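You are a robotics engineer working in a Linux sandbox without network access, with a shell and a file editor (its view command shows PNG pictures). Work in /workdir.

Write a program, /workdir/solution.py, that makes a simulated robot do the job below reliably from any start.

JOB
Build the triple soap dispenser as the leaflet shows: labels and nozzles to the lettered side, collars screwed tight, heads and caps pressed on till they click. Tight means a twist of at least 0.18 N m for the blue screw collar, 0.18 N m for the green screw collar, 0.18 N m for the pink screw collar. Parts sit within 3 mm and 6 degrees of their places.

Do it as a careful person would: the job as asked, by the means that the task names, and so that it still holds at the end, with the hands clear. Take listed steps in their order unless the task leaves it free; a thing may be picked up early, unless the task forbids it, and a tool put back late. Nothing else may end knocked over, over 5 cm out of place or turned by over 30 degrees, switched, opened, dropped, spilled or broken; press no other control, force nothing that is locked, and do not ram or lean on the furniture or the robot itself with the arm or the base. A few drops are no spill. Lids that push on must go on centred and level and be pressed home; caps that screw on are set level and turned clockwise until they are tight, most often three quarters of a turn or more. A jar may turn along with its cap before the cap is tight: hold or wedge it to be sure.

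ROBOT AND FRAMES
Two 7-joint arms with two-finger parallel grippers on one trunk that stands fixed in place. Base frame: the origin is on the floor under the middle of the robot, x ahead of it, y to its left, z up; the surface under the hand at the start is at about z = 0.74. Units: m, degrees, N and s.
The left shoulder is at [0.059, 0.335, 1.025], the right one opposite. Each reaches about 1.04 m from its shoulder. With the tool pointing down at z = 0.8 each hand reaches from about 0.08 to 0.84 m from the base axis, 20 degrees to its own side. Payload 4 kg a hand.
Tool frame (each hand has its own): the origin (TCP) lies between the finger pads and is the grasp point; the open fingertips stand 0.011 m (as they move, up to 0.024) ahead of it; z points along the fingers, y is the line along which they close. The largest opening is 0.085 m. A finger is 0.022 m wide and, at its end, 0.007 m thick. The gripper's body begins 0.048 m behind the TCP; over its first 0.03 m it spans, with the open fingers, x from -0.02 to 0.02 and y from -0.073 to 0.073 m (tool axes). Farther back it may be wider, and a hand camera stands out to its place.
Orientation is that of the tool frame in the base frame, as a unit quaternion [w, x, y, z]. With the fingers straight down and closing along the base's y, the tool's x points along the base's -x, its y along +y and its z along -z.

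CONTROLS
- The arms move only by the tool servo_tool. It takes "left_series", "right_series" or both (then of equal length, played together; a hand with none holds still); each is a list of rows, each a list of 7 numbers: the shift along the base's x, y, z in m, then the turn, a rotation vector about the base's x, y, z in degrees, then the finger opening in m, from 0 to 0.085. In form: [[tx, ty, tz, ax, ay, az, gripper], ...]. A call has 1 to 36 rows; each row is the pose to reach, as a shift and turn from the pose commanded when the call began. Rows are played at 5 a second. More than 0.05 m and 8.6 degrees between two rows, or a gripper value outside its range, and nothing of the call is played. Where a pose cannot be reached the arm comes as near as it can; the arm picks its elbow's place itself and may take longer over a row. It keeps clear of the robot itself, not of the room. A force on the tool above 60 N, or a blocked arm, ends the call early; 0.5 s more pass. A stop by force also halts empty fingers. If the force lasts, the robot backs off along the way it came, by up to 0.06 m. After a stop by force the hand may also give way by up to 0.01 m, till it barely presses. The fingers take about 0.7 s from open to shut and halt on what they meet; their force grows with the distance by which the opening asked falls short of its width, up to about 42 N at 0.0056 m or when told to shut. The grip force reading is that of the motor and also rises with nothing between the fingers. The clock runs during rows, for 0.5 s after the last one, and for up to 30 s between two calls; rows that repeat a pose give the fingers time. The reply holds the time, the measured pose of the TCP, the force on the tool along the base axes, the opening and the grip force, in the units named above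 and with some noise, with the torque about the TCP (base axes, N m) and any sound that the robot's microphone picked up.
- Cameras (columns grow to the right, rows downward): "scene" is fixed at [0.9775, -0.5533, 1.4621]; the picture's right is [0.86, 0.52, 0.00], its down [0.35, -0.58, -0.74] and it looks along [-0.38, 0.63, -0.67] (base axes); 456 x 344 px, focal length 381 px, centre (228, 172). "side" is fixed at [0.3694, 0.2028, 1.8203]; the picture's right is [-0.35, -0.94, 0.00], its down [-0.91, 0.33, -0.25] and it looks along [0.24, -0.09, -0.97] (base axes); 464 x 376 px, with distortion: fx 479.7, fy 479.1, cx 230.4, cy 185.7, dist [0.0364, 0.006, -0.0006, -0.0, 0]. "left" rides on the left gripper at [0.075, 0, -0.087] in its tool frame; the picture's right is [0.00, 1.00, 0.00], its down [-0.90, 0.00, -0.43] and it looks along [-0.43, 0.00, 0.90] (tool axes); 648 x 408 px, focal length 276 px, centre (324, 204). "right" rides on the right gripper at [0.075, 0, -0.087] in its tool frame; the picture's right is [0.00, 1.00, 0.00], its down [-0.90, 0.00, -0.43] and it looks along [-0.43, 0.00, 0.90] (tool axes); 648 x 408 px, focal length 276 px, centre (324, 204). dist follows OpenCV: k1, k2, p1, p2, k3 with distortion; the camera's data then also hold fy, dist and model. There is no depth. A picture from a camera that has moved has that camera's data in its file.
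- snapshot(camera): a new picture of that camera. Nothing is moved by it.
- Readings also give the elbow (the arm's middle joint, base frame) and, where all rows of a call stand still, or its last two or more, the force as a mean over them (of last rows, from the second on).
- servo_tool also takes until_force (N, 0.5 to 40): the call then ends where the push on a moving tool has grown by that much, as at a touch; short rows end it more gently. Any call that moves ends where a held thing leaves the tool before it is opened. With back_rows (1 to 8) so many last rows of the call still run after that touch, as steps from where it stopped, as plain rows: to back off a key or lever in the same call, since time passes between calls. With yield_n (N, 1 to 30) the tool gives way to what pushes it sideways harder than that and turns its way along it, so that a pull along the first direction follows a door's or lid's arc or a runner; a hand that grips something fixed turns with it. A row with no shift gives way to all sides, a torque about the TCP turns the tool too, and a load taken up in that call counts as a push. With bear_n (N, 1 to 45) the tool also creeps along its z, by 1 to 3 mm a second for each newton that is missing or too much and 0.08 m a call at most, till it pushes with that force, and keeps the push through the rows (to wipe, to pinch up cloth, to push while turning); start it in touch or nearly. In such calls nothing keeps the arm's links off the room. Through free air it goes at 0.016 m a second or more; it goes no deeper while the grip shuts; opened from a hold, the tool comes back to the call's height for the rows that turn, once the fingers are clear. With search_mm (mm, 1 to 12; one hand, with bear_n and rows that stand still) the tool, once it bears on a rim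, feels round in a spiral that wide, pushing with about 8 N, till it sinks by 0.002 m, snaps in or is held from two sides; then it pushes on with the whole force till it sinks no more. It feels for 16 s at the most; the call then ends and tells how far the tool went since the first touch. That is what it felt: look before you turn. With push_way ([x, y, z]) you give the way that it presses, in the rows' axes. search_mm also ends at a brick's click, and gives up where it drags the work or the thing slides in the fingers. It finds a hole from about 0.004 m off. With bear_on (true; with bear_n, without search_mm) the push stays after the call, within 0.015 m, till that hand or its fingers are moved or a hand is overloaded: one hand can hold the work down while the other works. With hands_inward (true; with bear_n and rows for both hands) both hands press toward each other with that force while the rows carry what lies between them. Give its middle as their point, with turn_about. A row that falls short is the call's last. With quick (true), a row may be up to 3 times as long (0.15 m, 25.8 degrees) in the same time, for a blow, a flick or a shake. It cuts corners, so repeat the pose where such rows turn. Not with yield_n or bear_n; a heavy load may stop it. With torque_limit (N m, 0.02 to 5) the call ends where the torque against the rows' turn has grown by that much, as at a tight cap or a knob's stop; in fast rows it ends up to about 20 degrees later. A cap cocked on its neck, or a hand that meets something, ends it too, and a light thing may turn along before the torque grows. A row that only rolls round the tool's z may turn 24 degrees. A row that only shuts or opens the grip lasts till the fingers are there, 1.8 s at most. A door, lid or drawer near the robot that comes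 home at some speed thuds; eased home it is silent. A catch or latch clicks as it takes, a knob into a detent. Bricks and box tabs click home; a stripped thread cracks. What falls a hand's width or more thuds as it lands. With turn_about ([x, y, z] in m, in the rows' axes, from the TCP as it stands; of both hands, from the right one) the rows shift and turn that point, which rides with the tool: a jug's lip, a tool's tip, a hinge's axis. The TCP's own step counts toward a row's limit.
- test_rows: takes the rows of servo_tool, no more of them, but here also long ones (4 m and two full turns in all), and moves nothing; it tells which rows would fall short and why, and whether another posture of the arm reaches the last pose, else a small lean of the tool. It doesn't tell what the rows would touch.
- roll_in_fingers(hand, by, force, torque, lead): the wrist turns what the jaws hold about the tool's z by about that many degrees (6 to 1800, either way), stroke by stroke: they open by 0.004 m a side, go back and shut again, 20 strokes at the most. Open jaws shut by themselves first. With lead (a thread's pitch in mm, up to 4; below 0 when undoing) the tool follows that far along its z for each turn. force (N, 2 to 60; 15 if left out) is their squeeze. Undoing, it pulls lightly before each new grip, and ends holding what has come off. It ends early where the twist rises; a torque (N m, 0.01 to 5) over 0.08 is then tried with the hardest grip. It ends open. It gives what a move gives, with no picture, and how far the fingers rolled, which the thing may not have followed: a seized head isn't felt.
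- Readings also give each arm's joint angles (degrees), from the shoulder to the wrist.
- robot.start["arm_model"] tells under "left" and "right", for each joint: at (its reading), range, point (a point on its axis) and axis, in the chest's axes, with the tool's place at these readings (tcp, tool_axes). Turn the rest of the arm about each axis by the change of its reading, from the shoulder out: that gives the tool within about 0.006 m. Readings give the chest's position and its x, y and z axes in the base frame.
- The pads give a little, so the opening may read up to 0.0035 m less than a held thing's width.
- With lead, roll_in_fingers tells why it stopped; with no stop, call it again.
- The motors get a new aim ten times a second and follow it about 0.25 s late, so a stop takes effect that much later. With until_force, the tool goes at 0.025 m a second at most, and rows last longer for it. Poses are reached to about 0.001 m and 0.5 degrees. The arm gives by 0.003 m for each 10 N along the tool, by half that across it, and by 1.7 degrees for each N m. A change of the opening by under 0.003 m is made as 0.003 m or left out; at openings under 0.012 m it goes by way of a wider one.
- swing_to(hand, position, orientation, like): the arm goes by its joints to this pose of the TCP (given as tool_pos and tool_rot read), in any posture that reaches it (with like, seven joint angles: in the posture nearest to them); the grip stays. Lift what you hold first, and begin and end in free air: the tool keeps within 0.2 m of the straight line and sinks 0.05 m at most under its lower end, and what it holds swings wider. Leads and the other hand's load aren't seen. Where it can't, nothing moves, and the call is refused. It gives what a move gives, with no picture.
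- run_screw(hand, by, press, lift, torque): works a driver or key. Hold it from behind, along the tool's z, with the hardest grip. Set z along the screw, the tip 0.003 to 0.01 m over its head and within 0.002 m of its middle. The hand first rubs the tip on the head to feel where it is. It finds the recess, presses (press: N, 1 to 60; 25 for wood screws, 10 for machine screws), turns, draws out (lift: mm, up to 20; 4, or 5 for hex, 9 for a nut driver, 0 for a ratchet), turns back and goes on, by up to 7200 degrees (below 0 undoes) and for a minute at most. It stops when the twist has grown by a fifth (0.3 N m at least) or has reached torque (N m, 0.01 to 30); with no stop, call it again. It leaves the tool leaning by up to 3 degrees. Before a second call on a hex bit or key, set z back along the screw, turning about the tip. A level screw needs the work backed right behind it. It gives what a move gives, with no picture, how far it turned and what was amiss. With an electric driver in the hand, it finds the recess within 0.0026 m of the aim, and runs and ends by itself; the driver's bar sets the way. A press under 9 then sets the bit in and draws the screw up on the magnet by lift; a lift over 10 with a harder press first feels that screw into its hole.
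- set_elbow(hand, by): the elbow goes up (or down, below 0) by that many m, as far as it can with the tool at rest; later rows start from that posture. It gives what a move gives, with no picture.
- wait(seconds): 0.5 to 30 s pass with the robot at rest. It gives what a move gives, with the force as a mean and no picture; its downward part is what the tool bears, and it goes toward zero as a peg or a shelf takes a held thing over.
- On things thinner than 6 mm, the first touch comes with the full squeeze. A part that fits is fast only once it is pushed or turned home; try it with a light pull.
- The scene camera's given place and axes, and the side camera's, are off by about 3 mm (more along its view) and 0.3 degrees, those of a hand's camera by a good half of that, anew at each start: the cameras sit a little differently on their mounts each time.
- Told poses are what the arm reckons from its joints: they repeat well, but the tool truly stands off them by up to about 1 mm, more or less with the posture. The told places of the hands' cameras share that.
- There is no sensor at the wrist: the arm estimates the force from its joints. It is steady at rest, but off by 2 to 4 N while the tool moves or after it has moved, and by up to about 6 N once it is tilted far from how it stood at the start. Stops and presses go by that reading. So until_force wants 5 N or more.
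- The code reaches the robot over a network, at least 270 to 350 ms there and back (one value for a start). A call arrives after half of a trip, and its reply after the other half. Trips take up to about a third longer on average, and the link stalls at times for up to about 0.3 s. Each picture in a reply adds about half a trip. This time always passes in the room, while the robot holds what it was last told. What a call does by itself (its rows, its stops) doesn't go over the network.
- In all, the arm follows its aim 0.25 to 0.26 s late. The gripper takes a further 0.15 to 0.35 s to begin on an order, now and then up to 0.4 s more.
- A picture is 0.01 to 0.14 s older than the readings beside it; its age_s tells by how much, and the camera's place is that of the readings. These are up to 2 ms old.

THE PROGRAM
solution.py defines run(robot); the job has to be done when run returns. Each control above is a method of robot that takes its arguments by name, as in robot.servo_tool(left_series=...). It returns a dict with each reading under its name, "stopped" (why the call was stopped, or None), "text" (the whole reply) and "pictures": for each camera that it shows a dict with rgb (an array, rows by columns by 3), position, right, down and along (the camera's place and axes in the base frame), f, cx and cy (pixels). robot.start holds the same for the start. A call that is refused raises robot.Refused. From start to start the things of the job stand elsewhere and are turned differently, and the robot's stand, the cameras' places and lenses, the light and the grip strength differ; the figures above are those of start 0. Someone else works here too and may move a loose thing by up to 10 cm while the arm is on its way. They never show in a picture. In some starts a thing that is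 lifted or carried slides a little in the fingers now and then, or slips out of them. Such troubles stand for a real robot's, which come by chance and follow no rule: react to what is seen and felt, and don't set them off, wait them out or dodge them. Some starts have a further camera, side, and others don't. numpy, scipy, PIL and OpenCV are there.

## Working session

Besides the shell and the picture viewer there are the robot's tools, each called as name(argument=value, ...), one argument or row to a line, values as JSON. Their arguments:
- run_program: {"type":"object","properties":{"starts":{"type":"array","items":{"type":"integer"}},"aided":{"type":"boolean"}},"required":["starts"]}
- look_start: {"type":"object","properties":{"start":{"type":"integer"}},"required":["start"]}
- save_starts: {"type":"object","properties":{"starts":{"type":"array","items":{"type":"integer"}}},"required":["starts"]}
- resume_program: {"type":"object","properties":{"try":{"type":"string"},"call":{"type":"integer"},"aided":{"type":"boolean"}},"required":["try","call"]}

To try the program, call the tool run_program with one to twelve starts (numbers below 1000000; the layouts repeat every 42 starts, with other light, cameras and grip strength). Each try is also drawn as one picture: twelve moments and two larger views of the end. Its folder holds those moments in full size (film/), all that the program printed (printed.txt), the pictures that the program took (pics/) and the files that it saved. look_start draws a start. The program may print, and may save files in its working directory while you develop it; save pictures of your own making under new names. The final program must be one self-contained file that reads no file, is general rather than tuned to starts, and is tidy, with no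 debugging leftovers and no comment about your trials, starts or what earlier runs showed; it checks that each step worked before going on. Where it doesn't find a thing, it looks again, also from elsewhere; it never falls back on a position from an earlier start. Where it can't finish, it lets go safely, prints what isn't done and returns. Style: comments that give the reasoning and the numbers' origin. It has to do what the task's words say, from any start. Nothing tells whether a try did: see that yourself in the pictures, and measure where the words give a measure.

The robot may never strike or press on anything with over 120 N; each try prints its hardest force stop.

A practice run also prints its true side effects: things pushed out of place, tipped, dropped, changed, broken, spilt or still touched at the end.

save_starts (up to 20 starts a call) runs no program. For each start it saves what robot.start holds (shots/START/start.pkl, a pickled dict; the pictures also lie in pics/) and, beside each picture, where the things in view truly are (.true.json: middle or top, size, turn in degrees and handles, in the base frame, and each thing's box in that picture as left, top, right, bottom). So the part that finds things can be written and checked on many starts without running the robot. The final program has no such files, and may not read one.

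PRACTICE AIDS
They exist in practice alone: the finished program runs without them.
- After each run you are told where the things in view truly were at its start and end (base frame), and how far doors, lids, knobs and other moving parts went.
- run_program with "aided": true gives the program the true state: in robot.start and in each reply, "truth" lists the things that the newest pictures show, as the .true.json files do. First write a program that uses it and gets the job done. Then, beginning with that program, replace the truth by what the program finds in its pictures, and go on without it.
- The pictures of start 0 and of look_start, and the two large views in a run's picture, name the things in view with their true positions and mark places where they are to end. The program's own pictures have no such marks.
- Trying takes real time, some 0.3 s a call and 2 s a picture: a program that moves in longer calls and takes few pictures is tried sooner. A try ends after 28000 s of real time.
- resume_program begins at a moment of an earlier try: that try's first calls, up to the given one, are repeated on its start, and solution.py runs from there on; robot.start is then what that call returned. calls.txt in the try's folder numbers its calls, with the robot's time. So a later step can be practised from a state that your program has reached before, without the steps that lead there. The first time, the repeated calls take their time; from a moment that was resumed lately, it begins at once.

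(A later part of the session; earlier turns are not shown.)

```bash
cd /workdir && wc -l src/*.py && cat src/i_bench.py
```

```text
    12 src/a_head.py
    56 src/b_geom.py
   140 src/c_shape.py
   119 src/d_parts.py
   220 src/e_vision.py
   143 src/f_fallen.py
   178 src/f_find.py
   291 src/g_arm.py
   201 src/h_plan.py
   309 src/i_bench.py
   467 src/j_job.py
  2136 total
# ------------------------------------------------------------------------------------------------
# What is on the table, and the looking that keeps this up to date
# ------------------------------------------------------------------------------------------------

CEILING = 1.02      # for the TCP: the wrist stands 0.38 m higher, and a shelf hangs at 1.41
# x, y toward the arm's own side, roll and tilt of views that together cover the table and, being
# turned different ways, tell how the camera sits on its mount.
SURVEY = ((0.62, 0.42, 40, 12), (0.62, 0.14, 40, 12), (0.42, 0.07, 80, 0), (0.52, 0.14, 115, 0),
          (0.52, 0.42, 80, 0), (0.42, 0.42, 170, 10), (0.42, 0.14, 205, 10))


class Bench:
    def __init__(self, robot):
        readings = dict(robot.start)
        self.arms = [Arm(robot, side, readings) for side in ("left", "right")]
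        self.room = None
        self.stand = Part("stand", STAND, colour="slate")
        self.rack = Part("rack", RACK, colour="wood")
        self.trestle = Part("yoke rest", TRESTLE, colour="wood")
        self.fitted = [self.stand]
        self.loose = ([Part(colour + " bottle", BOTTLE, colour=colour) for colour in COLOURS] + [Part("yoke", YOKE, colour="slate")]
                      + [Part(f"{colour} {name}", kind, colour=colour)
                         for name, kind in (("collar", COLLAR), ("head", HEAD)) for colour in COLOURS]
                      + [Part("cap", CAP, colour="black") for _ in POSTS] + [Part("insert", INSERT, colour="white") for _ in SLOTS])

    def standing(self, but=None):
        """The parts that are in no hand and whose place is known."""
        return [part for part in self.fitted + self.loose + [self.rack, self.trestle]
                if part.pose is not None and part is not but and all(part is not arm.load for arm in self.arms)]

    def missing(self):
        """The parts whose place is not known, the tall ones first: they hide the others."""
        parts = [part for part in [self.rack, self.stand] + self.loose if part.pose is None and not part.racked]
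        return sorted(parts, key=lambda part: part.kind is not BOTTLE)

    def cloud(self, but=None):
        return np.concatenate([part.cloud for part in self.standing(but)] + [self.room.cloud])

    def top(self):
        """The height of the tallest part, also of one that may have been moved unseen."""
        return max([part.cloud[:, 2].max() for part in self.standing()] + [TABLE + BOTTLE.shape.height])

    def lose(self, part, where=None):
        racked = [other for other in self.loose if other.racked] + [self.rack]
        for other in racked if part in racked else [part]:
            other.lose(other.middle if where is None else where)

    # -- moving about ----------------------------------------------------------------------------

    def call_on(self, arm):
        """Only one arm works at a time; the other waits at its side."""
        for other in self.arms:
            if other is not arm:
                other.park()
        if not arm.load:
            arm.untwist()

    def travel(self, arm, goal, low=False):
        """To the goal, or as far above it as things demand; nearer the robot where the leaflet or the
        caddy is in the way, and untilted where the wrist needs that. A load is carried `low` while all places are known, so that it comes to
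        less harm if it falls."""
        self.call_on(arm)
        low = low and not self.missing()
        skyline, routes = Skyline(self.cloud(), TABLE if low else self.top()), []
        for back, tilted in itertools.product((0, 0.06, 0.12, 0.18), (True, False)):
            by_way_of = [arm.within_reach(shifted(pose if tilted else plumb(pose), x=-back)) for pose in (arm.pose, goal) if back or not tilted]
            poses = [arm.pose] + arm.path(by_way_of + [goal], 0.03)
            heights = np.array([pose[2, 3] for pose in poses]) + np.maximum(skyline.lifts(arm, poses), -1.0 if low else 0.0)
            awkward = tilted and not all(arm.bends_well(shifted(pose, z=max(0.0, min(height, CEILING) - pose[2, 3])))
                                         for pose, height in zip(poses[2:-2], heights[2:-2]))
            routes.append((np.maximum(heights - CEILING, 0).sum() + back / 50 + awkward / 100, poses, heights))
            if heights.max() <= CEILING and not awkward:
                break
        _, poses, heights = min(routes, key=lambda route: route[0])
        heights[[0, -1]] = np.maximum(heights[[0, -1]], (arm.pose[2, 3], goal[2, 3]))
        # The arm cuts corners, so it climbs a row early, and by 3 cm a row at most.
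        apart = np.abs(np.subtract.outer(*[np.arange(len(poses))] * 2))
        heights = np.minimum((heights - 0.03 * np.maximum(apart - 1, 0)).max(axis=1), CEILING)
        log("travel", len(poses), np.round(heights[[0, len(poses) // 2, -1]], 3), "back" * (len(routes) > 1), len(routes))
        arm.rise(heights[0])
        arm.move(*[arm.within_reach(shifted(pose, z=height - pose[2, 3])) for pose, height in zip(poses[1:], heights[1:])], step=0.048)
        arm.raise_elbow()

    def withdraw(self, arm):
        arm.rise(min(CEILING, self.top() + 0.055))

    def look_at(self, points, normal=None, unlike=()):
        """Takes a picture from where the points show best, if they can be seen at all, and from another
        side than the views in `unlike`. A patch of wall has a `normal`. A loaded hand only shifts."""
        parts, middle, options = self.standing(), points.mean(axis=0), []
        cloud, loaded = self.cloud(), [arm for arm in self.arms if arm.load]
        for arm in loaded or self.arms:
            if arm.load:
                tools = [shifted(arm.pose, x, y) for x, y in itertools.product(np.linspace(-0.08, 0.08, 5), repeat=2)]
            else:
                tools = [arm.facing((*(middle[:2] + shift), z), roll, tilt) for shift in itertools.product(np.linspace(-0.16, 0.16, 5), repeat=2)
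                         for z, tilt in ((0.9, 0), (0.9, 25), (1.0, 0)) for roll in range(45, 280, 45)]
            for tool, lift in zip(tools, Skyline(cloud, self.top()).lifts(arm, tools)):
                tool = shifted(tool, z=max(lift, 0.0))
                if arm.reaches(tool) and tool[2, 3] <= CEILING and (arm.load or arm.berth(tool) > 0.22) and not arm.mishaps(tool):
                    view = arm.view.from_tool(tool)
                    worth = view.detail(points, parts) * (1 if normal is None else sharpness(view, points, normal))
                    for other in unlike:        # in full from 45 degrees apart
                        ways = [(one.pose[:3, 3] - middle) / length(one.pose[:3, 3] - middle) for one in (view, other)]
                        worth *= min(1.0, (1 - ways[0] @ ways[1]) / 0.3)
                    effort = length(tool[:3, 3] - arm.pose[:3, 3]) + abs(arm.roll(tool) - arm.roll(arm.pose)) / 400
                    options.append((worth / (1 + effort + 10 * self.room.hides(middle, view.pose[:3, 3])), arm, tool))
        worth, arm, tool = max(options, key=lambda option: option[0], default=(0, None, None))
        if worth <= 0:
            return []
        self.travel(arm, tool)
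        return [arm.look()]

    def look_round(self, point, radius):
        """Three pictures of what is at this point, from different sides."""
        points, views = np.array([point + r * heading(angle) for angle in range(0, 360, 45) for r in (radius / 3, radius)]), []
        for _ in range(3):
            views += self.look_at(points, unlike=views)
        return views

    # -- finding ---------------------------------------------------------------------------------

    def survey(self):
        """Finds the room and the parts, and calibrates the cameras on them."""
        views = []
        for arm in reversed(self.arms):
            arm.untwist()
        for arm in self.arms:
            self.call_on(arm)
            for x, y, roll, tilt in SURVEY:
                arm.move(arm.facing((x, arm.sign * y, CEILING), roll, tilt))
                views.append(arm.look())
        self.room = Room(views)
        found = [part for part in self.missing() if self.spot(part, views, self.room.area)]
        for arm in self.arms:
            calibrate(arm, [view for view in views if view.arm is arm], found)
        for part in found + [part for part in self.standing() if part.racked]:
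            clearest = max(views, key=lambda view: view.detail(part.cloud[::5], self.standing(part)))
            self.refit(part, [clearest])
            if part.kind in (STAND, BOTTLE):
                part.front_known = read_front(part, views, self.standing())
        return True

    def spot(self, part, views, area):
        """Looks for a part standing upright in these views, and places what goes with it."""
        if not locate(part, views, self.standing(part), self.room, area):
            return False
        if part.kind is YOKE:
            self.trestle.pose = shifted(part.pose, z=-YOKE.rest)
        if part is self.rack:
            slots = [Part("slot", INSERT, part.pose @ frame((x / 1e3, 0, 0.012)), "white") for x in SLOTS]
            slots.sort(key=lambda slot: -Fit([slot], views, [part], on_table(0.002, 0), 0.003).support)
            for insert, slot in zip([other for other in self.loose if other.racked], slots):
                insert.pose = slot.pose
        return True

    def examine(self, part, view, refuted):
        """Goes to look closely at what may be the part in this view; tells whether it was."""
        for _ in range(2):
            contrast, point = sighting(part, [view], self.standing(), self.room, self.room.area, refuted)
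            log("sighting", part.name, round(contrast, 2), point)
            if contrast < 0.15:
                break
            refuted.append(point)
            views = self.look_round(point, part.kind.size + 0.015)
            nearer = sighting(part, views, self.standing(), self.room, (*(point[:2] - 0.07), *(point[:2] + 0.07)))
            if nearer[0] > 0.15 and recognise(part, views, self.standing(), nearer[1]):
                log("FOUND", part.name, np.round(part.middle, 3), round(lean_of(part.pose)))
                if part.kind is YOKE and part.stands and abs(part.pose[2, 3] - TABLE - YOKE.rest) < 0.003:
                    self.trestle.pose = shifted(part.pose, z=-YOKE.rest)
                return True
        return False

    def find(self, part):
        """Looks for a part from new places: first round where it was, then all over the table."""
        areas, refuted = [self.room.area], []
        if part.last_seen is not None:
            areas[:0] = [(*(part.last_seen - margin), *(part.last_seen + margin)) for margin in (0.07, 0.22)]
        for area in areas:
            xy = Ground(area, 0.02).xy.reshape(-1, 2)
            unseen = np.column_stack([xy, np.full(len(xy), TABLE + 0.01)])[(self.room.free(xy) > 0) & (xy[:, 0] < 0.93)]
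            views = []
            while len(unseen) and len(views) < 14:
                crowd = np.linalg.norm(unseen[:, None, :2] - unseen[::5, :2], axis=2) < 0.17
                patch = crowd[:, crowd.sum(axis=0).argmax()]
                new = self.look_at(unseen[patch])
                views += new
                if new and (self.examine(part, new[0], refuted) if part.kind.width else self.spot(part, views, self.room.area)):
                    return
                shown = new[0].shows(unseen, self.standing(), margin=25) if new else patch
                unseen = unseen[~(shown if shown.any() else patch)]
        raise Stuck(f"the {part.name} is nowhere to be seen")

    def find_front(self, part):
        """Looks at one side after the other until it is clear which has the label."""
        views, first = [], part.pose
        for yaw in range(0, 360, part.kind.outline_period):
            if not part.front_known:
                side = first @ upright(0, 0, 0, yaw)
                views += self.look_at(np.concatenate([p for p, _ in label_patches(part, side)]), -side[:3, 1])
                self.insist_on(part, views[-1:], 0.005)
                part.front_known = read_front(part, views, self.standing())
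        if not part.front_known:
            raise Setback(f"the label of the {part.name} cannot be made out")

    def find_build(self):
        """Seeks the stand, with all that is in it, within 13 cm and 30 degrees of where it was."""
        pivot, views = self.stand.pose[:3, 3], []
        for _ in range(3):
            views += self.look_at(np.concatenate([part.cloud[::20] for part in self.fitted]), unlike=views)
        shifts, yaws = np.mgrid[-0.13:0.131:0.0065, -0.13:0.131:0.0065, :1].reshape(3, -1).T, np.arange(-30, 31, 3.0)
        border = carry(self.stand.pose, np.insert(Prism(16, 0, 0, 127, 37).ring, 2, 0, axis=1))
        scores = np.zeros((len(yaws), len(shifts)))
        for view, (points, colour) in itertools.product(views, [(part.cloud[::9], part.colour) for part in self.fitted] + [(border, "bare")]):
            image = 0.3 + (view.likeness(colour) - 0.3) * view.open_pixels([])
            points = points[view.shows(points, self.fitted)] - pivot
            for row, yaw in zip(scores, yaws if len(points) else ()):
                row += view.sample(image, view.project(pivot + points @ turn((0, 0, -yaw)) + shifts[:, None])[0]).sum(axis=1)
        before = [part.pose for part in self.fitted]
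        for best in np.argsort(-scores, axis=None)[:30:5]:
            move = nudge(np.array([*shifts[best % len(shifts)], 0, 0, yaws[best // len(shifts)]]), pivot)
            for part, pose in zip(self.fitted, before):
                part.pose = move @ pose
            if self.fit_build(views, 0.008) > 0.5:
                return
        raise Stuck("the stand is nowhere to be seen")

    # -- measuring -------------------------------------------------------------------------------

    def refit(self, part, views, reach=0.005):
        """Sets a part onto its edges; tells whether it is there, as far as the views show."""
        trial, yaw = part.at(part.pose), 6 if part.kind.period or not part.stands else 0
        fit = Fit([trial], views, self.standing(part), on_table(reach, yaw), reach, frame(part.middle)) if views else None
        if not fit or fit.count < 20:
            return True
        log("refit", part.name, np.round(fit.moved[[0, 1, 5]] * (1e3, 1e3, 1), 1), round(fit.support, 2), fit.count)
        if fit.support > 0.35:
            part.pose = trial.pose
        return fit.support > 0.35

    def confirm(self, part, views):
        """Whether a fitted part is there. An empty neck has much the same edges as an insert's flange,
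        but is not white."""
        if part.kind is INSERT:
            ring = carry(part.pose, [(*0.01 * heading(angle)[:2], 0.08) for angle in range(0, 360, 15)])
            white = [view.sample(view.likeness("bare"), view.project(ring)[0][None])[0][view.shows(ring, self.standing(), part)] for view in views]
            if sum(map(np.sum, white)) <= 0.5 * sum(map(len, white)):
                return False
        return self.refit(part, views, 0.003)

    def insist_on(self, part, views, reach):
        if not self.refit(part, views, reach):
            self.lose(part)
            raise Setback(f"the {part.name} is not where it was")

    def take_stock(self, view):
        """Gives up the places of parts that this view shows to have gone. A part that is there fills
        0.2 of its outline with its colour at the least, and a big one 0.45."""
        for part in self.loose + [self.rack]:
            if part in self.standing() and part.kind is not INSERT:
                points = part.cloud[::5]
                shown = view.shows(points, self.standing(), but=part)
                if shown.mean() > 0.6 and view.sample(view.likeness(part.colour), view.project(points[shown])[0][None]).mean() < (
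                        0.3 if part.kind.size > 0.05 else 0.12):
                    log("GONE", part.name)
                    self.lose(part)

    def fit_build(self, views, reach):
        """Fits all that is built so far as one body; gives the share of its edges that were found."""
        trials = [part.at(part.pose) for part in self.fitted]
        others = trials + [part for part in self.standing() if part not in self.fitted]
        fit = Fit(trials, views, others, on_table(max(reach, 0.003), 1.5), reach)
        log("build", np.round(fit.moved[[0, 1, 5]] * (1e3, 1e3, 1), 1), round(fit.support, 2), fit.count, np.round(fit.doubt[[0, 1, 5]] * (1e3, 1e3, 1), 2))
        if fit.support > 0.35:
            for part, trial in zip(self.fitted, trials):
                part.pose = trial.pose
        return fit.support if fit.count >= 20 else 1.0

    def measure_build(self, views, reach):
        if self.fit_build(views, reach) <= 0.35:
            self.find_build()
            raise Setback("the stand was not where it had been")

    def measure_load(self, arm, view):
        """Sees how the upright load sits in the fingers: a big one may have slid down, which one view
        tells from 3 mm on, and the facets of a neck or head turn it as the pads close. The place of
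        a round part is known better from how it was taken than it can be seen here."""
        part, kind, fits = arm.load, arm.load.kind, []
        if not arm.holds(kind):
            raise Setback(f"the {part.name} has slipped in the fingers")
        if not kind.period:
            return
        seat = arm.pose @ arm.seat
        for slide in (0, 0.005, 0.01, 0.015) if kind.size > 0.05 else (0,):
            view.held = [part.at(shifted(seat, z=-slide))]
            freedom = (0.0004, 0.0003, 0.002 if slide else 0.0002, 0.3, 0.3, 0.5 if kind.flats else 4)
            fit = Fit(view.held, [view], self.standing(), freedom, 0.003, upright(*carry(view.held[0].pose, (0, 0, kind.low)), tool_yaw(arm.pose)))
            slid = seat[2, 3] - view.held[0].pose[2, 3]
            if not slide or slid > 0.003:
                fits.append((fit.support - (0.1 if slide else 0), slid, view.held, fit))
        _, slid, view.held, fit = max(fits, key=lambda entry: entry[0])
        log("in hand", round(arm.width * 1e3, 1), round(slid * 1e3, 1), np.round(fit.moved * (1e3, 1e3, 1e3, 1, 1, 1), 1), round(fit.support, 2), fit.count)
        if fit.support < 0.3:
            view.held = [part.at(seat)]
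        elif kind is HEAD:
            view.held = [part.at(seat @ upright(0, 0, 0, fit.moved[5]))]
        elif slid > 0.003:
            arm.seat = inverse(arm.pose) @ shifted(seat, z=-slid)
        arm.grip = inverse(arm.pose) @ view.held[0].pose
```

```bash
cd /workdir && cat src/j_job.py
```

```text
# ------------------------------------------------------------------------------------------------
# The job
# ------------------------------------------------------------------------------------------------

class Step:
    """One part to fit: its foot goes to `x` and `z` in the stand's frame, centred on the `host`
    below it if there is one. It may first meet something `entry` higher, has passed every rim once
    it is `inside` higher, and rests `proud` higher until it is pressed. All in mm, as felt with the parts."""

    def __init__(self, name, kind, colour, x, z, entry, inside, proud=0.0, host=None):
        self.name, self.kind, self.colour, self.host = name, kind, colour, host
        self.x, self.z, self.entry, self.inside, self.proud = np.divide((x, z, entry, inside, proud), 1e3)
        self.plan = None        # by which a part was put in


STEPS = ([Step(f"{colour} bottle", BOTTLE, colour, x, 8, 22, 10) for colour, x in zip(COLOURS, POCKETS)]
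         + [Step("yoke", YOKE, "slate", 0, 93.5, 27, 4.5)]
         + [Step(f"{side} cap", CAP, "black", x, 101.5, 12, 5.2, proud=1.7) for side, x in zip(("left", "right"), POSTS)]
         + [Step(f"{colour} bottle's insert", INSERT, "white", x, 42.5, 78, 5, host=BOTTLE) for colour, x in zip(COLOURS, POCKETS)]
         + [Step(f"{colour} collar", COLLAR, colour, x, 113.8, 49, 4, host=BOTTLE) for colour, x in zip(COLOURS, POCKETS)]
         + [Step(f"{colour} head", HEAD, colour, x, 152, 11, 6, proud=1.2, host=COLLAR) for colour, x in zip(COLOURS, POCKETS)])

# Where to try next when a part lands on a rim, in mm along the tool's level x and y. The fits leave
# 0.7 mm of play or more, and depth along the camera's view (x) is seen worst.
RETRIES = ((0, 0), (0, 0), (0.8, 0), (-0.8, 0), (0, 0.8), (0, -0.8), (1.6, 0.6), (-1.6, -0.6), (1.6, -0.6), (-1.6, 0.6))
PITCH = 0.003       # of the collar's thread, which is two turns long
TIGHT = 0.3         # N m; the job asks for 0.18, and the fingers slip at 0.5 or more
MIDDLE = (0.5, 0.0)         # where both arms reach best
ATTEMPTS = 16       # for each step; turning a fallen part the right way up takes up to three of them
DETOUR = {0: 0, 30: 4, 55: 30, 82: 15, 90: 15, 180: 30}      # the cost of putting a part aside at this lean


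class Job:
    def __init__(self, robot):
        self.bench = Bench(robot)
        self.setbacks = (Setback, robot.Refused, ValueError, cv2.error)     # the last two: a fit was left without data
        self.upset = False      # whether the hands have yet to come clear after a setback
        self.in_hand = None     # the plan by which the load goes into its place, while that holds good

    def host_of(self, step):
        pocket = carry(self.bench.stand.pose, (step.x, 0, 0))
        return min((part for part in self.bench.fitted if part.kind is step.host),
                   key=lambda part: length(part.pose[:2, 3] - pocket[:2]))

    def place_of(self, step):
        place = self.bench.stand.pose @ frame((step.x, 0, step.z))
        if step.host:
            place[:2, 3] = self.host_of(step).pose[:2, 3]
        return place

    def persist(self, action):
        """Repeats the action till it tells that it is done."""
        for _ in range(ATTEMPTS):
            try:
                if self.upset:
                    self.recover()
                if action():
                    return
            except self.setbacks as why:
                print(f"Setback: {why}")
                self.upset = True
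        raise Stuck("it went wrong too often")

    def advance(self, step):
        """Gets the step done, or else one move nearer to that."""
        if not step.plan:
            self.bring(step)
        if step.plan:
            self.secure(step)
        return bool(step.plan)

    @staticmethod
    def as_held(arm):
        return [Plan(0, arm.load, arm, inverse(arm.grip), arm.opening)]

    def bring(self, step):
        """Takes a part, unless one is in hand, to its place or to where it can be taken better."""
        bench = self.bench
        arm = next((arm for arm in bench.arms if arm.load), None)
        if arm:
            plan = self.in_hand and arm.holds(arm.load.kind) and self.direct(step, self.as_held(arm))
            plan, self.in_hand = plan or self.aside_at_once(self.as_held(arm)), plan
        else:
            for part in bench.missing():
                bench.find(part)
            bench.find_front(bench.stand)
            plan, direct = self.choose(step)
            if not plan:
                return self.drag(self.parts_for(step)[0])
            self.take(plan)
            self.in_hand = plan if direct else None
        if self.in_hand:
            self.put(step, plan)
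        else:
            self.set_down(plan)

    def recover(self):
        """Ends with the hands above the parts, holding nothing but a load that is still there."""
        bench = self.bench
        for arm in bench.arms:
            arm.call("wait", seconds=1.0)       # fingers that have lost their load take 0.7 s to shut
            if arm.load and arm.width < 0.003:
                bench.lose(arm.load, arm.pose[:3, 3])
                arm.load = None
            elif not arm.load and arm.opening == 0 and arm.width > 0.003:
                arm.set_fingers(arm.width + 0.008)
            if not arm.load:
                with contextlib.suppress(Setback):      # travelling checks the height again
                    bench.withdraw(arm)
        self.upset = False

    # -- choosing --------------------------------------------------------------------------------

    def takings(self, part, lean=0, cloud=None, thorough=False):
        """The ways to take a part so that it can be brought to this lean. Odd holds are tried only if
        the usual ones are poor."""
        arms, cloud = self.bench.arms, self.bench.cloud(part) if cloud is None else cloud
        usual = standing_holds(part.kind) if (part.stands and not lean) or part.kind.flats else fallen_holds(part, lean)
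        plans = takings(arms, part, usual, cloud)
        if thorough and not part.kind.flats and all(plan.cost > 9 for plan in plans):
            plans += takings(arms, part, fallen_holds(part, lean, cramped=True), cloud)
        return plans

    def direct(self, step, plans):
        """The best of the plans that leads into the step's place, turned any way that looks the same."""
        ends = [self.place_of(step) @ upright(0, 0, 0, yaw) for yaw in range(0, 360, step.kind.period or 15)]
        return plans and best_plan(plans, lambda hold: ends, self.bench.cloud(plans[0].part), step.entry + 0.04)

    def open_spots(self, part, count=5):
        """Places near the middle of the table with the most room round them, and far enough from its
        edges for a round part to roll a little."""
        xy = Ground((0.3, -0.45, 0.75, 0.45), 0.02).xy.reshape(-1, 2)
        xy = xy[self.bench.room.free(xy) > part.kind.size + 0.04]
        room = KDTree(self.bench.cloud(part)[:, :2]).query(xy)[0] - part.kind.size
        worth = np.where(room > 0.005, np.minimum(room, 0.08) - 0.15 * np.linalg.norm(xy - MIDDLE, axis=1), -np.inf)
        spots = []
        while len(spots) < count and worth.max(initial=-np.inf) > -np.inf:
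            spots.append(xy[worth.argmax()])
            worth[np.linalg.norm(xy - spots[-1], axis=1) < 0.1] = -np.inf
        return spots

    def aside(self, plans, lean, wanted=lambda end: True):
        """The best of the plans that leads to an open spot, with the part at this lean."""
        if not plans:
            return None
        part, spots = plans[0].part, self.open_spots(plans[0].part)
        plan = best_plan(plans, lambda hold: [resting(part.kind, hold, lean, xy, yaw) for xy in spots for yaw in range(0, 360, 30)],
                         self.bench.cloud(part), 0.06, wanted)
        if plan:
            plan.cost += DETOUR[lean]
        return plan

    def aside_at_once(self, plans):
        plan = cheapest(self.aside(plans, lean) for lean in plans[0].part.kind.rests)
        if not plan:
            raise Stuck(f"there is no room to put the {plans[0].part.name} down")
        return plan

    def onward(self, step, part, limit):
        """The best way to put the part aside such that the next grip gets it further for under `limit`."""
        costs, best = {}, None

        def helps(end):
            there, lean = part.at(end), lean_of(end)
            key = (*np.round(there.middle[:2], 2), *np.round(end[:2, 2], 1), round(yaw_of(end) / 20) if part.kind.period else 0)
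            if key not in costs:
                plans = self.takings(there, 90 if lean > 135 else 0, self.bench.cloud(part))
                plan = self.direct(step, plans) if part.stands or part.kind is INSERT else cheapest(plans)
                costs[key] = plan.cost if plan else math.inf
            return costs[key] < limit

        for lean in part.kind.rests:
            if not best or best.cost > DETOUR[lean] + 3:
                best = cheapest([best, self.aside(self.takings(part, lean, thorough=True), lean, helps if part.stands or lean > 45 else lambda end: True)])
        return best

    def parts_for(self, step):
        return [part for part in self.bench.loose if (part.kind, part.colour) == (step.kind, step.colour)]

    def choose(self, step):
        """A plan, if there is one, and whether it leads into the step's place. Where no one grip suits both ends, or the
        part has fallen over, it leads to an open spot; where no grip reaches, it makes room."""
        bench, parts = self.bench, self.parts_for(step)
        if step.kind is BOTTLE and parts[0].stands:
            bench.find_front(parts[0])
        plan = cheapest(self.direct(step, self.takings(part)) for part in parts if part.stands or part.kind is INSERT)
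        if plan:
            return plan, True
        plan = cheapest(self.onward(step, part, 9) for part in parts) or cheapest(self.onward(step, part, math.inf) for part in parts)
        for other in sorted(bench.loose, key=lambda other: length(other.middle - parts[0].middle))[1:4]:
            if not plan and not other.racked and length(other.middle - parts[0].middle) < other.kind.size + 0.1:
                plan = cheapest(self.aside(self.takings(other, lean), lean) for lean in other.kind.rests)
        return plan, False

    # -- taking and setting down -----------------------------------------------------------------

    def take(self, plan):
        bench, arm, part, kind = self.bench, plan.arm, plan.part, plan.part.kind
        log("TAKE", part.name, arm.side, "cost", round(plan.cost, 1), "tilt", round(tool_tilt(part.pose @ plan.hold)), round(tool_tilt(plan.end @ plan.hold)), "lean", round(lean_of(part.pose)), round(lean_of(plan.end)), "roll", round(arm.roll(part.pose @ plan.hold)), round(arm.roll(plan.end @ plan.hold)))
        arm.opening = plan.opening
        bench.travel(arm, shifted(part.pose @ plan.hold, z=0.1))
        for height, reach in ((0.035, 0.005), (0.0, 0.003)):
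            view = arm.look()
            bench.take_stock(view)
            if bench.missing():
                raise Setback(f"the {bench.missing()[0].name} is not where it was")
            bench.insist_on(part, [view], reach)
            for other in bench.loose:
                if height and other is not part and length(other.middle - part.middle) < 0.13:
                    bench.refit(other, [view])
            if clearance(part.pose @ plan.hold, plan.opening, bench.cloud(part)) < 0.001:
                raise Setback(f"there is less room round the {part.name} than it seemed")
            arm.descend(arm.above(part.pose @ plan.hold, height), within=0.002 if height else 0.001)
        arm.set_fingers(0)
        if not arm.holds(kind):
            arm.shunned.append(arm.pose)
            bench.lose(part)
            raise Setback(f"the fingers did not close on the {part.name}")
        arm.load, part.racked = part, False
        arm.grip = arm.seat = squared(inverse(arm.pose) @ part.pose, kind)

    def let_go(self, arm):
        part, arm.load = arm.load, None
        arm.set_fingers(part.kind.width + 0.008)

    def set_down(self, plan):
        """It may settle or roll as it is let go, so it is then looked for anew."""
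        bench, arm, tool = self.bench, plan.arm, plan.end @ inverse(plan.arm.grip)
        bench.travel(arm, shifted(tool, z=0.03), low=True)
        arm.descend(shifted(tool, z=0.02))
        arm.feel_to(shifted(tool, z=-0.001), force=7, step=0.005)
        log("SET DOWN", round((arm.pose[2, 3] - tool[2, 3]) * 1e3, 1))
        self.let_go(arm)
        bench.lose(plan.part, carry(plan.end, plan.part.kind.middle))
        arm.move(arm.pose @ frame((0, 0, -0.025)), step=0.01, within=0.006)
        bench.withdraw(arm)

    def touch(self, arm, tool):
        """Sets the shut fingertips on something at about this pose; gives the force read before that."""
        self.bench.call_on(arm)
        arm.opening = 0.0
        self.bench.travel(arm, shifted(tool, z=0.03))
        arm.descend(shifted(tool, z=0.008))
        idle = arm.force
        if not arm.feel_to(shifted(tool, z=-0.008), force=6, step=0.004):
            raise Setback("the fingertips met nothing")
        return idle

    def drag(self, part):
        """Draws a part that no grip reaches 6 cm into the open: the pads take hold of it better than
        the table does. It is then looked for anew."""
        bench, points, options = self.bench, part.cloud, []
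        top = points[np.argmax(points[:, 2] - 0.2 * np.linalg.norm((points - part.middle)[:, :2], axis=1))]

        def gap(shift):
            return min([bench.room.free((points + shift)[:, :2]).min(), 0.05]
                       + [other.kind.shape.distance(carry(inverse(other.pose), points + shift)).min() for other in bench.standing(part)])

        for shift in (0.06 * heading(way) for way in range(0, 360, 30)):
            gaps = [gap(share * shift) for share in np.linspace(0, 1, 5)]
            if min(gaps) > min(gaps[0], 0.004) - 0.002 and not part.racked:
                cost, arm, tool = best_touch(bench.arms, top, bench.cloud(part), shift)
                options.append((cost - 200 * gaps[-1] + 50 * length((top + shift)[:2] - MIDDLE), arm, tool, shift))
        cost, arm, tool, shift = min(options, key=lambda option: option[0], default=(math.inf, None, None, None))
        try:
            if cost == math.inf:
                raise Setback(f"no grip reaches the {part.name}")
            log("DRAG", part.name, arm.side, round(tool_tilt(tool)), np.round(part.middle, 3), np.round(shift, 3))
            self.touch(arm, tool)
            arm.play(arm.path([shifted(arm.pose, *shift)], 0.006), bear_n=9, push_way=[0, 0, -1])
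            bench.withdraw(arm)
        finally:
            bench.lose(part)

    # -- fitting ---------------------------------------------------------------------------------

    def measure_place(self, step, views, reach):
        """A host stands within a millimetre of its pocket's middle."""
        self.bench.measure_build(views, reach)
        if step.host:
            host = self.host_of(step)
            host.pose = frame((*carry(self.bench.stand.pose, (step.x, 0, 0))[:2], host.pose[2, 3]), host.pose[:3, :3])
            self.bench.refit(host, views, 0.002)

    def put(self, step, plan):
        """Sets the load into its place, presses it home if it snaps, and lets go."""
        bench, arm, part = self.bench, plan.arm, plan.part
        spin = upright(0, 0, 0, yaw_of(plan.end) - yaw_of(self.place_of(step)))

        def seated(above=0.0):
            return shifted(self.place_of(step) @ spin @ inverse(arm.grip), z=above)

        bench.travel(arm, seated(step.entry + 0.035), low=True)
        views = [arm.look()]
        bench.measure_load(arm, views[-1])
        self.measure_place(step, views, 0.005)
        if part.kind in (BOTTLE, YOKE):     # they hide their own place
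            outline = np.array([(x, y, 0.001) for x in np.linspace(-1, 1, 7) * part.kind.shape.radius * 0.7 for y in (-0.024, 0, 0.024)])
            views += bench.look_at(carry(self.place_of(step) @ frame((0, 0, step.entry + 0.002)), outline))
            bench.measure_load(arm, views[-1])
            self.measure_place(step, views, 0.003)
            bench.travel(arm, seated(step.entry + 0.035), low=True)
        arm.clicked = False
        for x, y in RETRIES:
            if arm.pose[2, 3] > seated(step.entry + 0.016)[2, 3]:
                arm.descend(seated(step.entry + 0.012))
            views = views[-2:] + [arm.look()]
            bench.measure_load(arm, views[-1])
            self.measure_place(step, views, 0.002)
            aim = shifted(seated(), *(turn((0, 0, tool_yaw(arm.pose))) @ (x / 1e3, y / 1e3, 0)))
            arm.move(shifted(aim, z=step.entry + 0.004), step=0.01, within=0.0004)
            log("aim", np.round((arm.pose[:3, 3] - aim[:3, 3])[:2] * 1e3, 1), np.round(turn_between(aim, arm.pose), 1))
            idle = arm.force
            touched = arm.feel_to(shifted(aim, z=-0.01), force=8, step=0.004)
            log("TOUCH", x, round((arm.pose[2, 3] - aim[2, 3] - step.proud) * 1e3, 1), np.round((arm.pose[:3, 3] - aim[:3, 3])[:2] * 1e3, 1), np.round(arm.force - idle, 1))
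            if not arm.holds(part.kind):
                raise Setback(f"the {part.name} has slipped in the fingers")
            if touched and arm.pose[2, 3] - aim[2, 3] < step.inside:
                break
            arm.rise(aim[2, 3] + step.entry + 0.008)
        else:
            self.in_hand = None
            arm.shunned.append(arm.pose)
            raise Setback(f"the {part.name} does not go in")
        if step.proud:
            arm.press((14, 18, 22, 26, 30), idle)       # from 26 to 30 N on, it slides in the fingers
        self.let_go(arm)
        part.pose, step.plan = self.place_of(step) @ spin, plan
        bench.loose.remove(part)
        bench.fitted.append(part)

    def take_back(self, step):
        """Counts the step's part as loose again."""
        self.bench.fitted.remove(step.plan.part)
        self.bench.loose.append(step.plan.part)
        step.plan = None

    def check_fitted(self, step):
        """Sees that the part has stayed in its place. The yoke hardly shows against the stand, but was
        felt to go down over pins and necks, which it cannot leave. A head cannot be turned after its click."""
        bench, arm, part = self.bench, step.plan.arm, step.plan.part
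        bench.withdraw(arm)
        view = arm.look()
        bench.measure_build([view], 0.002)
        if part.kind is not YOKE and not bench.confirm(part, [view]) and not bench.confirm(part, bench.look_round(part.middle, 0.02)):
            self.take_back(step)
            bench.lose(part)
            raise Setback(f"the {part.name} has not stayed in its place")
        log("FITTED", part.name, np.round((part.pose - self.place_of(step))[:2, 3] * 1e3, 1), round(wrap(yaw_of(part.pose) - yaw_of(self.place_of(step)), part.kind.period or 1), 1), arm.clicked)
        if part.kind is HEAD and not arm.clicked and abs(wrap(yaw_of(part.pose) - yaw_of(bench.stand.pose))) > 3:
            self.take_back(step)
            raise Setback(f"the {part.name} has turned")

    def secure(self, step):
        self.check_fitted(step)
        if step.proud and not step.plan.arm.clicked:
            self.press_on_top(step.plan)
            self.check_fitted(step)
        if step.kind is COLLAR:
            self.screw(step)

    def press_on_top(self, plan):
        arm, part = plan.arm, plan.part
        cost, _, tool = best_touch([arm], carry(part.pose, (0, 0, part.kind.shape.height)), self.bench.cloud(part))
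        if cost == math.inf:
            raise Stuck(f"the fingertips cannot get at the top of the {part.name}")
        log("TOP", round(tool_tilt(tool)))
        arm.press((14, 22, 28, 34, 40, 45), self.touch(arm, tool))
        if not arm.clicked:
            raise Setback(f"the {part.name} has not clicked")

    def stroke_for(self, collar):
        """The arm and the holds, 8 degrees apart, of the best clockwise stroke round the collar. Far
        from the shoulder only a tilted tool reaches, and only over part of the circle."""
        cloud = nearby(self.bench.cloud(collar), carry(collar.pose, (0, 0, 0)))
        low, best = shifted(collar.pose, z=-2 * PITCH), (-math.inf, None, None)
        for arm, tilt in itertools.product(self.bench.arms, (0, 10, -10, 20, -20, 30, -30)):
            start = arm.bearing(collar.pose[:3, 3]) - yaw_of(collar.pose) + arm.sign * 160 + 144
            holds = [tool_on(COLLAR, start - 8 * k, tilt) for k in range(37)]
            free = [arm.reaches(low @ hold) and arm.reaches(shifted(low @ hold, z=0.07)) and arm.stretch(low @ hold) > 0.32
                    and clearance(low @ hold, COLLAR.width + 0.002, cloud) > 0.0008 for hold in holds]
            for first, count in itertools.product(range(37), range(8, 26)):
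                if first + count <= 37 and all(free[first:first + count]):
                    worth = count - abs(tilt) / 2.5 - abs(first + count / 2 - 18) / 4 - 10 * abs(arm.stretch(low @ holds[first]) - 0.52)
                    best = max(best, (worth, arm, holds[first:first + count]), key=lambda entry: entry[0])
        if not best[1]:
            raise Stuck(f"no grip can turn the {collar.name}")
        return best[1:]

    def stroke(self, arm, collar, holds, way):
        """Grips the collar, turns it along the holds (way 1) or back (way -1), and lets go. Gives the
        angle and the last twist, counted from the reading of the open hand."""
        holds, idle = holds[::way], arm.twist
        arm.move(shifted(arm.pose, z=0.004), shifted(collar.pose @ holds[0], z=0.004), collar.pose @ holds[0], within=0.001, if_needed=True)
        arm.set_fingers(0)
        if not arm.holds(COLLAR):
            raise Setback(f"the fingers did not close on the {collar.name}")
        # The tool follows the lead with half a millimetre of push; the last two holds are kept for tightening.
        poses = [shifted(collar.pose @ hold, z=-0.0005 - way * PITCH * 8 * k / 360) for k, hold in enumerate(holds[:-2])]
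        stopped = arm.play(poses[1:] + poses[-1:], torque_limit=TIGHT if way > 0 else 1.5)["stopped"]
        angle = wrap(tool_yaw(poses[0]) - tool_yaw(arm.pose) - 150 * way) + 150 * way
        # The hand springs back from that stop, so the collar is tightened by plain steps of 3 degrees.
        for _ in range(8):
            if way > 0 and (stopped or arm.twist - idle > TIGHT / 2) and arm.twist - idle < 1.5 * TIGHT:
                arm.play([nudge(np.array([0, 0, 0, 0, 0, -3.0]), collar.pose[:3, 3]) @ arm.pose] * 2)
        loaded = arm.twist
        arm.set_fingers(COLLAR.width + 0.008)
        collar.pose = shifted(collar.pose, z=-PITCH * angle / 360)
        log("stroke", round(angle), bool(stopped), idle, loaded, arm.twist, round((arm.pose[2, 3] - poses[0][2, 3]) * 1e3, 1))
        return angle, loaded - arm.twist

    def screw(self, step):
        """The collar is tight after about 720 degrees. If it stops well before that it is cocked, and
        if it goes on much longer the thread has not taken: then it is undone and set on anew."""
        bench, collar = self.bench, step.plan.part
        arm, holds = self.stroke_for(collar)
        log("SCREW", arm.side, len(holds), "tilt", round(180 - lean_of(holds[0])), "roll", round(arm.roll(collar.pose @ holds[0])))
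        arm.opening = COLLAR.width + 0.008
        bench.travel(arm, shifted(collar.pose @ holds[0], z=0.07))
        view = arm.look()
        bench.measure_build([view], 0.004)
        bench.refit(collar, [view], 0.002)
        arm.descend(collar.pose @ holds[0])

        def turned():
            return (self.place_of(step)[2, 3] - collar.pose[2, 3]) / PITCH * 360

        while turned() < 1150:
            angle, twist = self.stroke(arm, collar, holds, 1)
            if twist >= TIGHT and (turned() > 660 or angle < 20):       # an early stop is tried with a fresh grip
                break
        log("TIGHT", round(turned()))
        if 400 < turned() < 1150:
            return bench.withdraw(arm)
        while turned() > -60:
            if self.stroke(arm, collar, holds, -1)[0] > -20:
                raise Stuck(f"the {collar.name} is jammed")
        collar.pose[2, 3] = self.place_of(step)[2, 3]
        self.take_back(step)
        raise Setback(f"the {collar.name} did not run down its thread")

    def stand_down(self):
        """Puts down what is still held, if need be on whatever is below, and takes the hands away."""
        for arm in self.bench.arms:
            with contextlib.suppress(Stuck, *self.setbacks):
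                if arm.load:
                    self.set_down(self.aside_at_once(self.as_held(arm)))
            with contextlib.suppress(*self.setbacks):
                if arm.load:
                    arm.feel_to(shifted(arm.pose, z=TABLE - arm.pose[2, 3]), force=7)
                    self.let_go(arm)
                self.bench.withdraw(arm)
                arm.park()


def run(robot):
    job, steps = Job(robot), list(STEPS)
    try:
        job.persist(job.bench.survey)
        while steps:
            job.persist(functools.partial(job.advance, steps[0]))
            steps.pop(0)
        print("The dispenser is built.")
    except Stuck as why:
        print(f"Stopped, because {why}. Not done: {', '.join(step.name for step in steps)}.")
    finally:
        job.stand_down()
```

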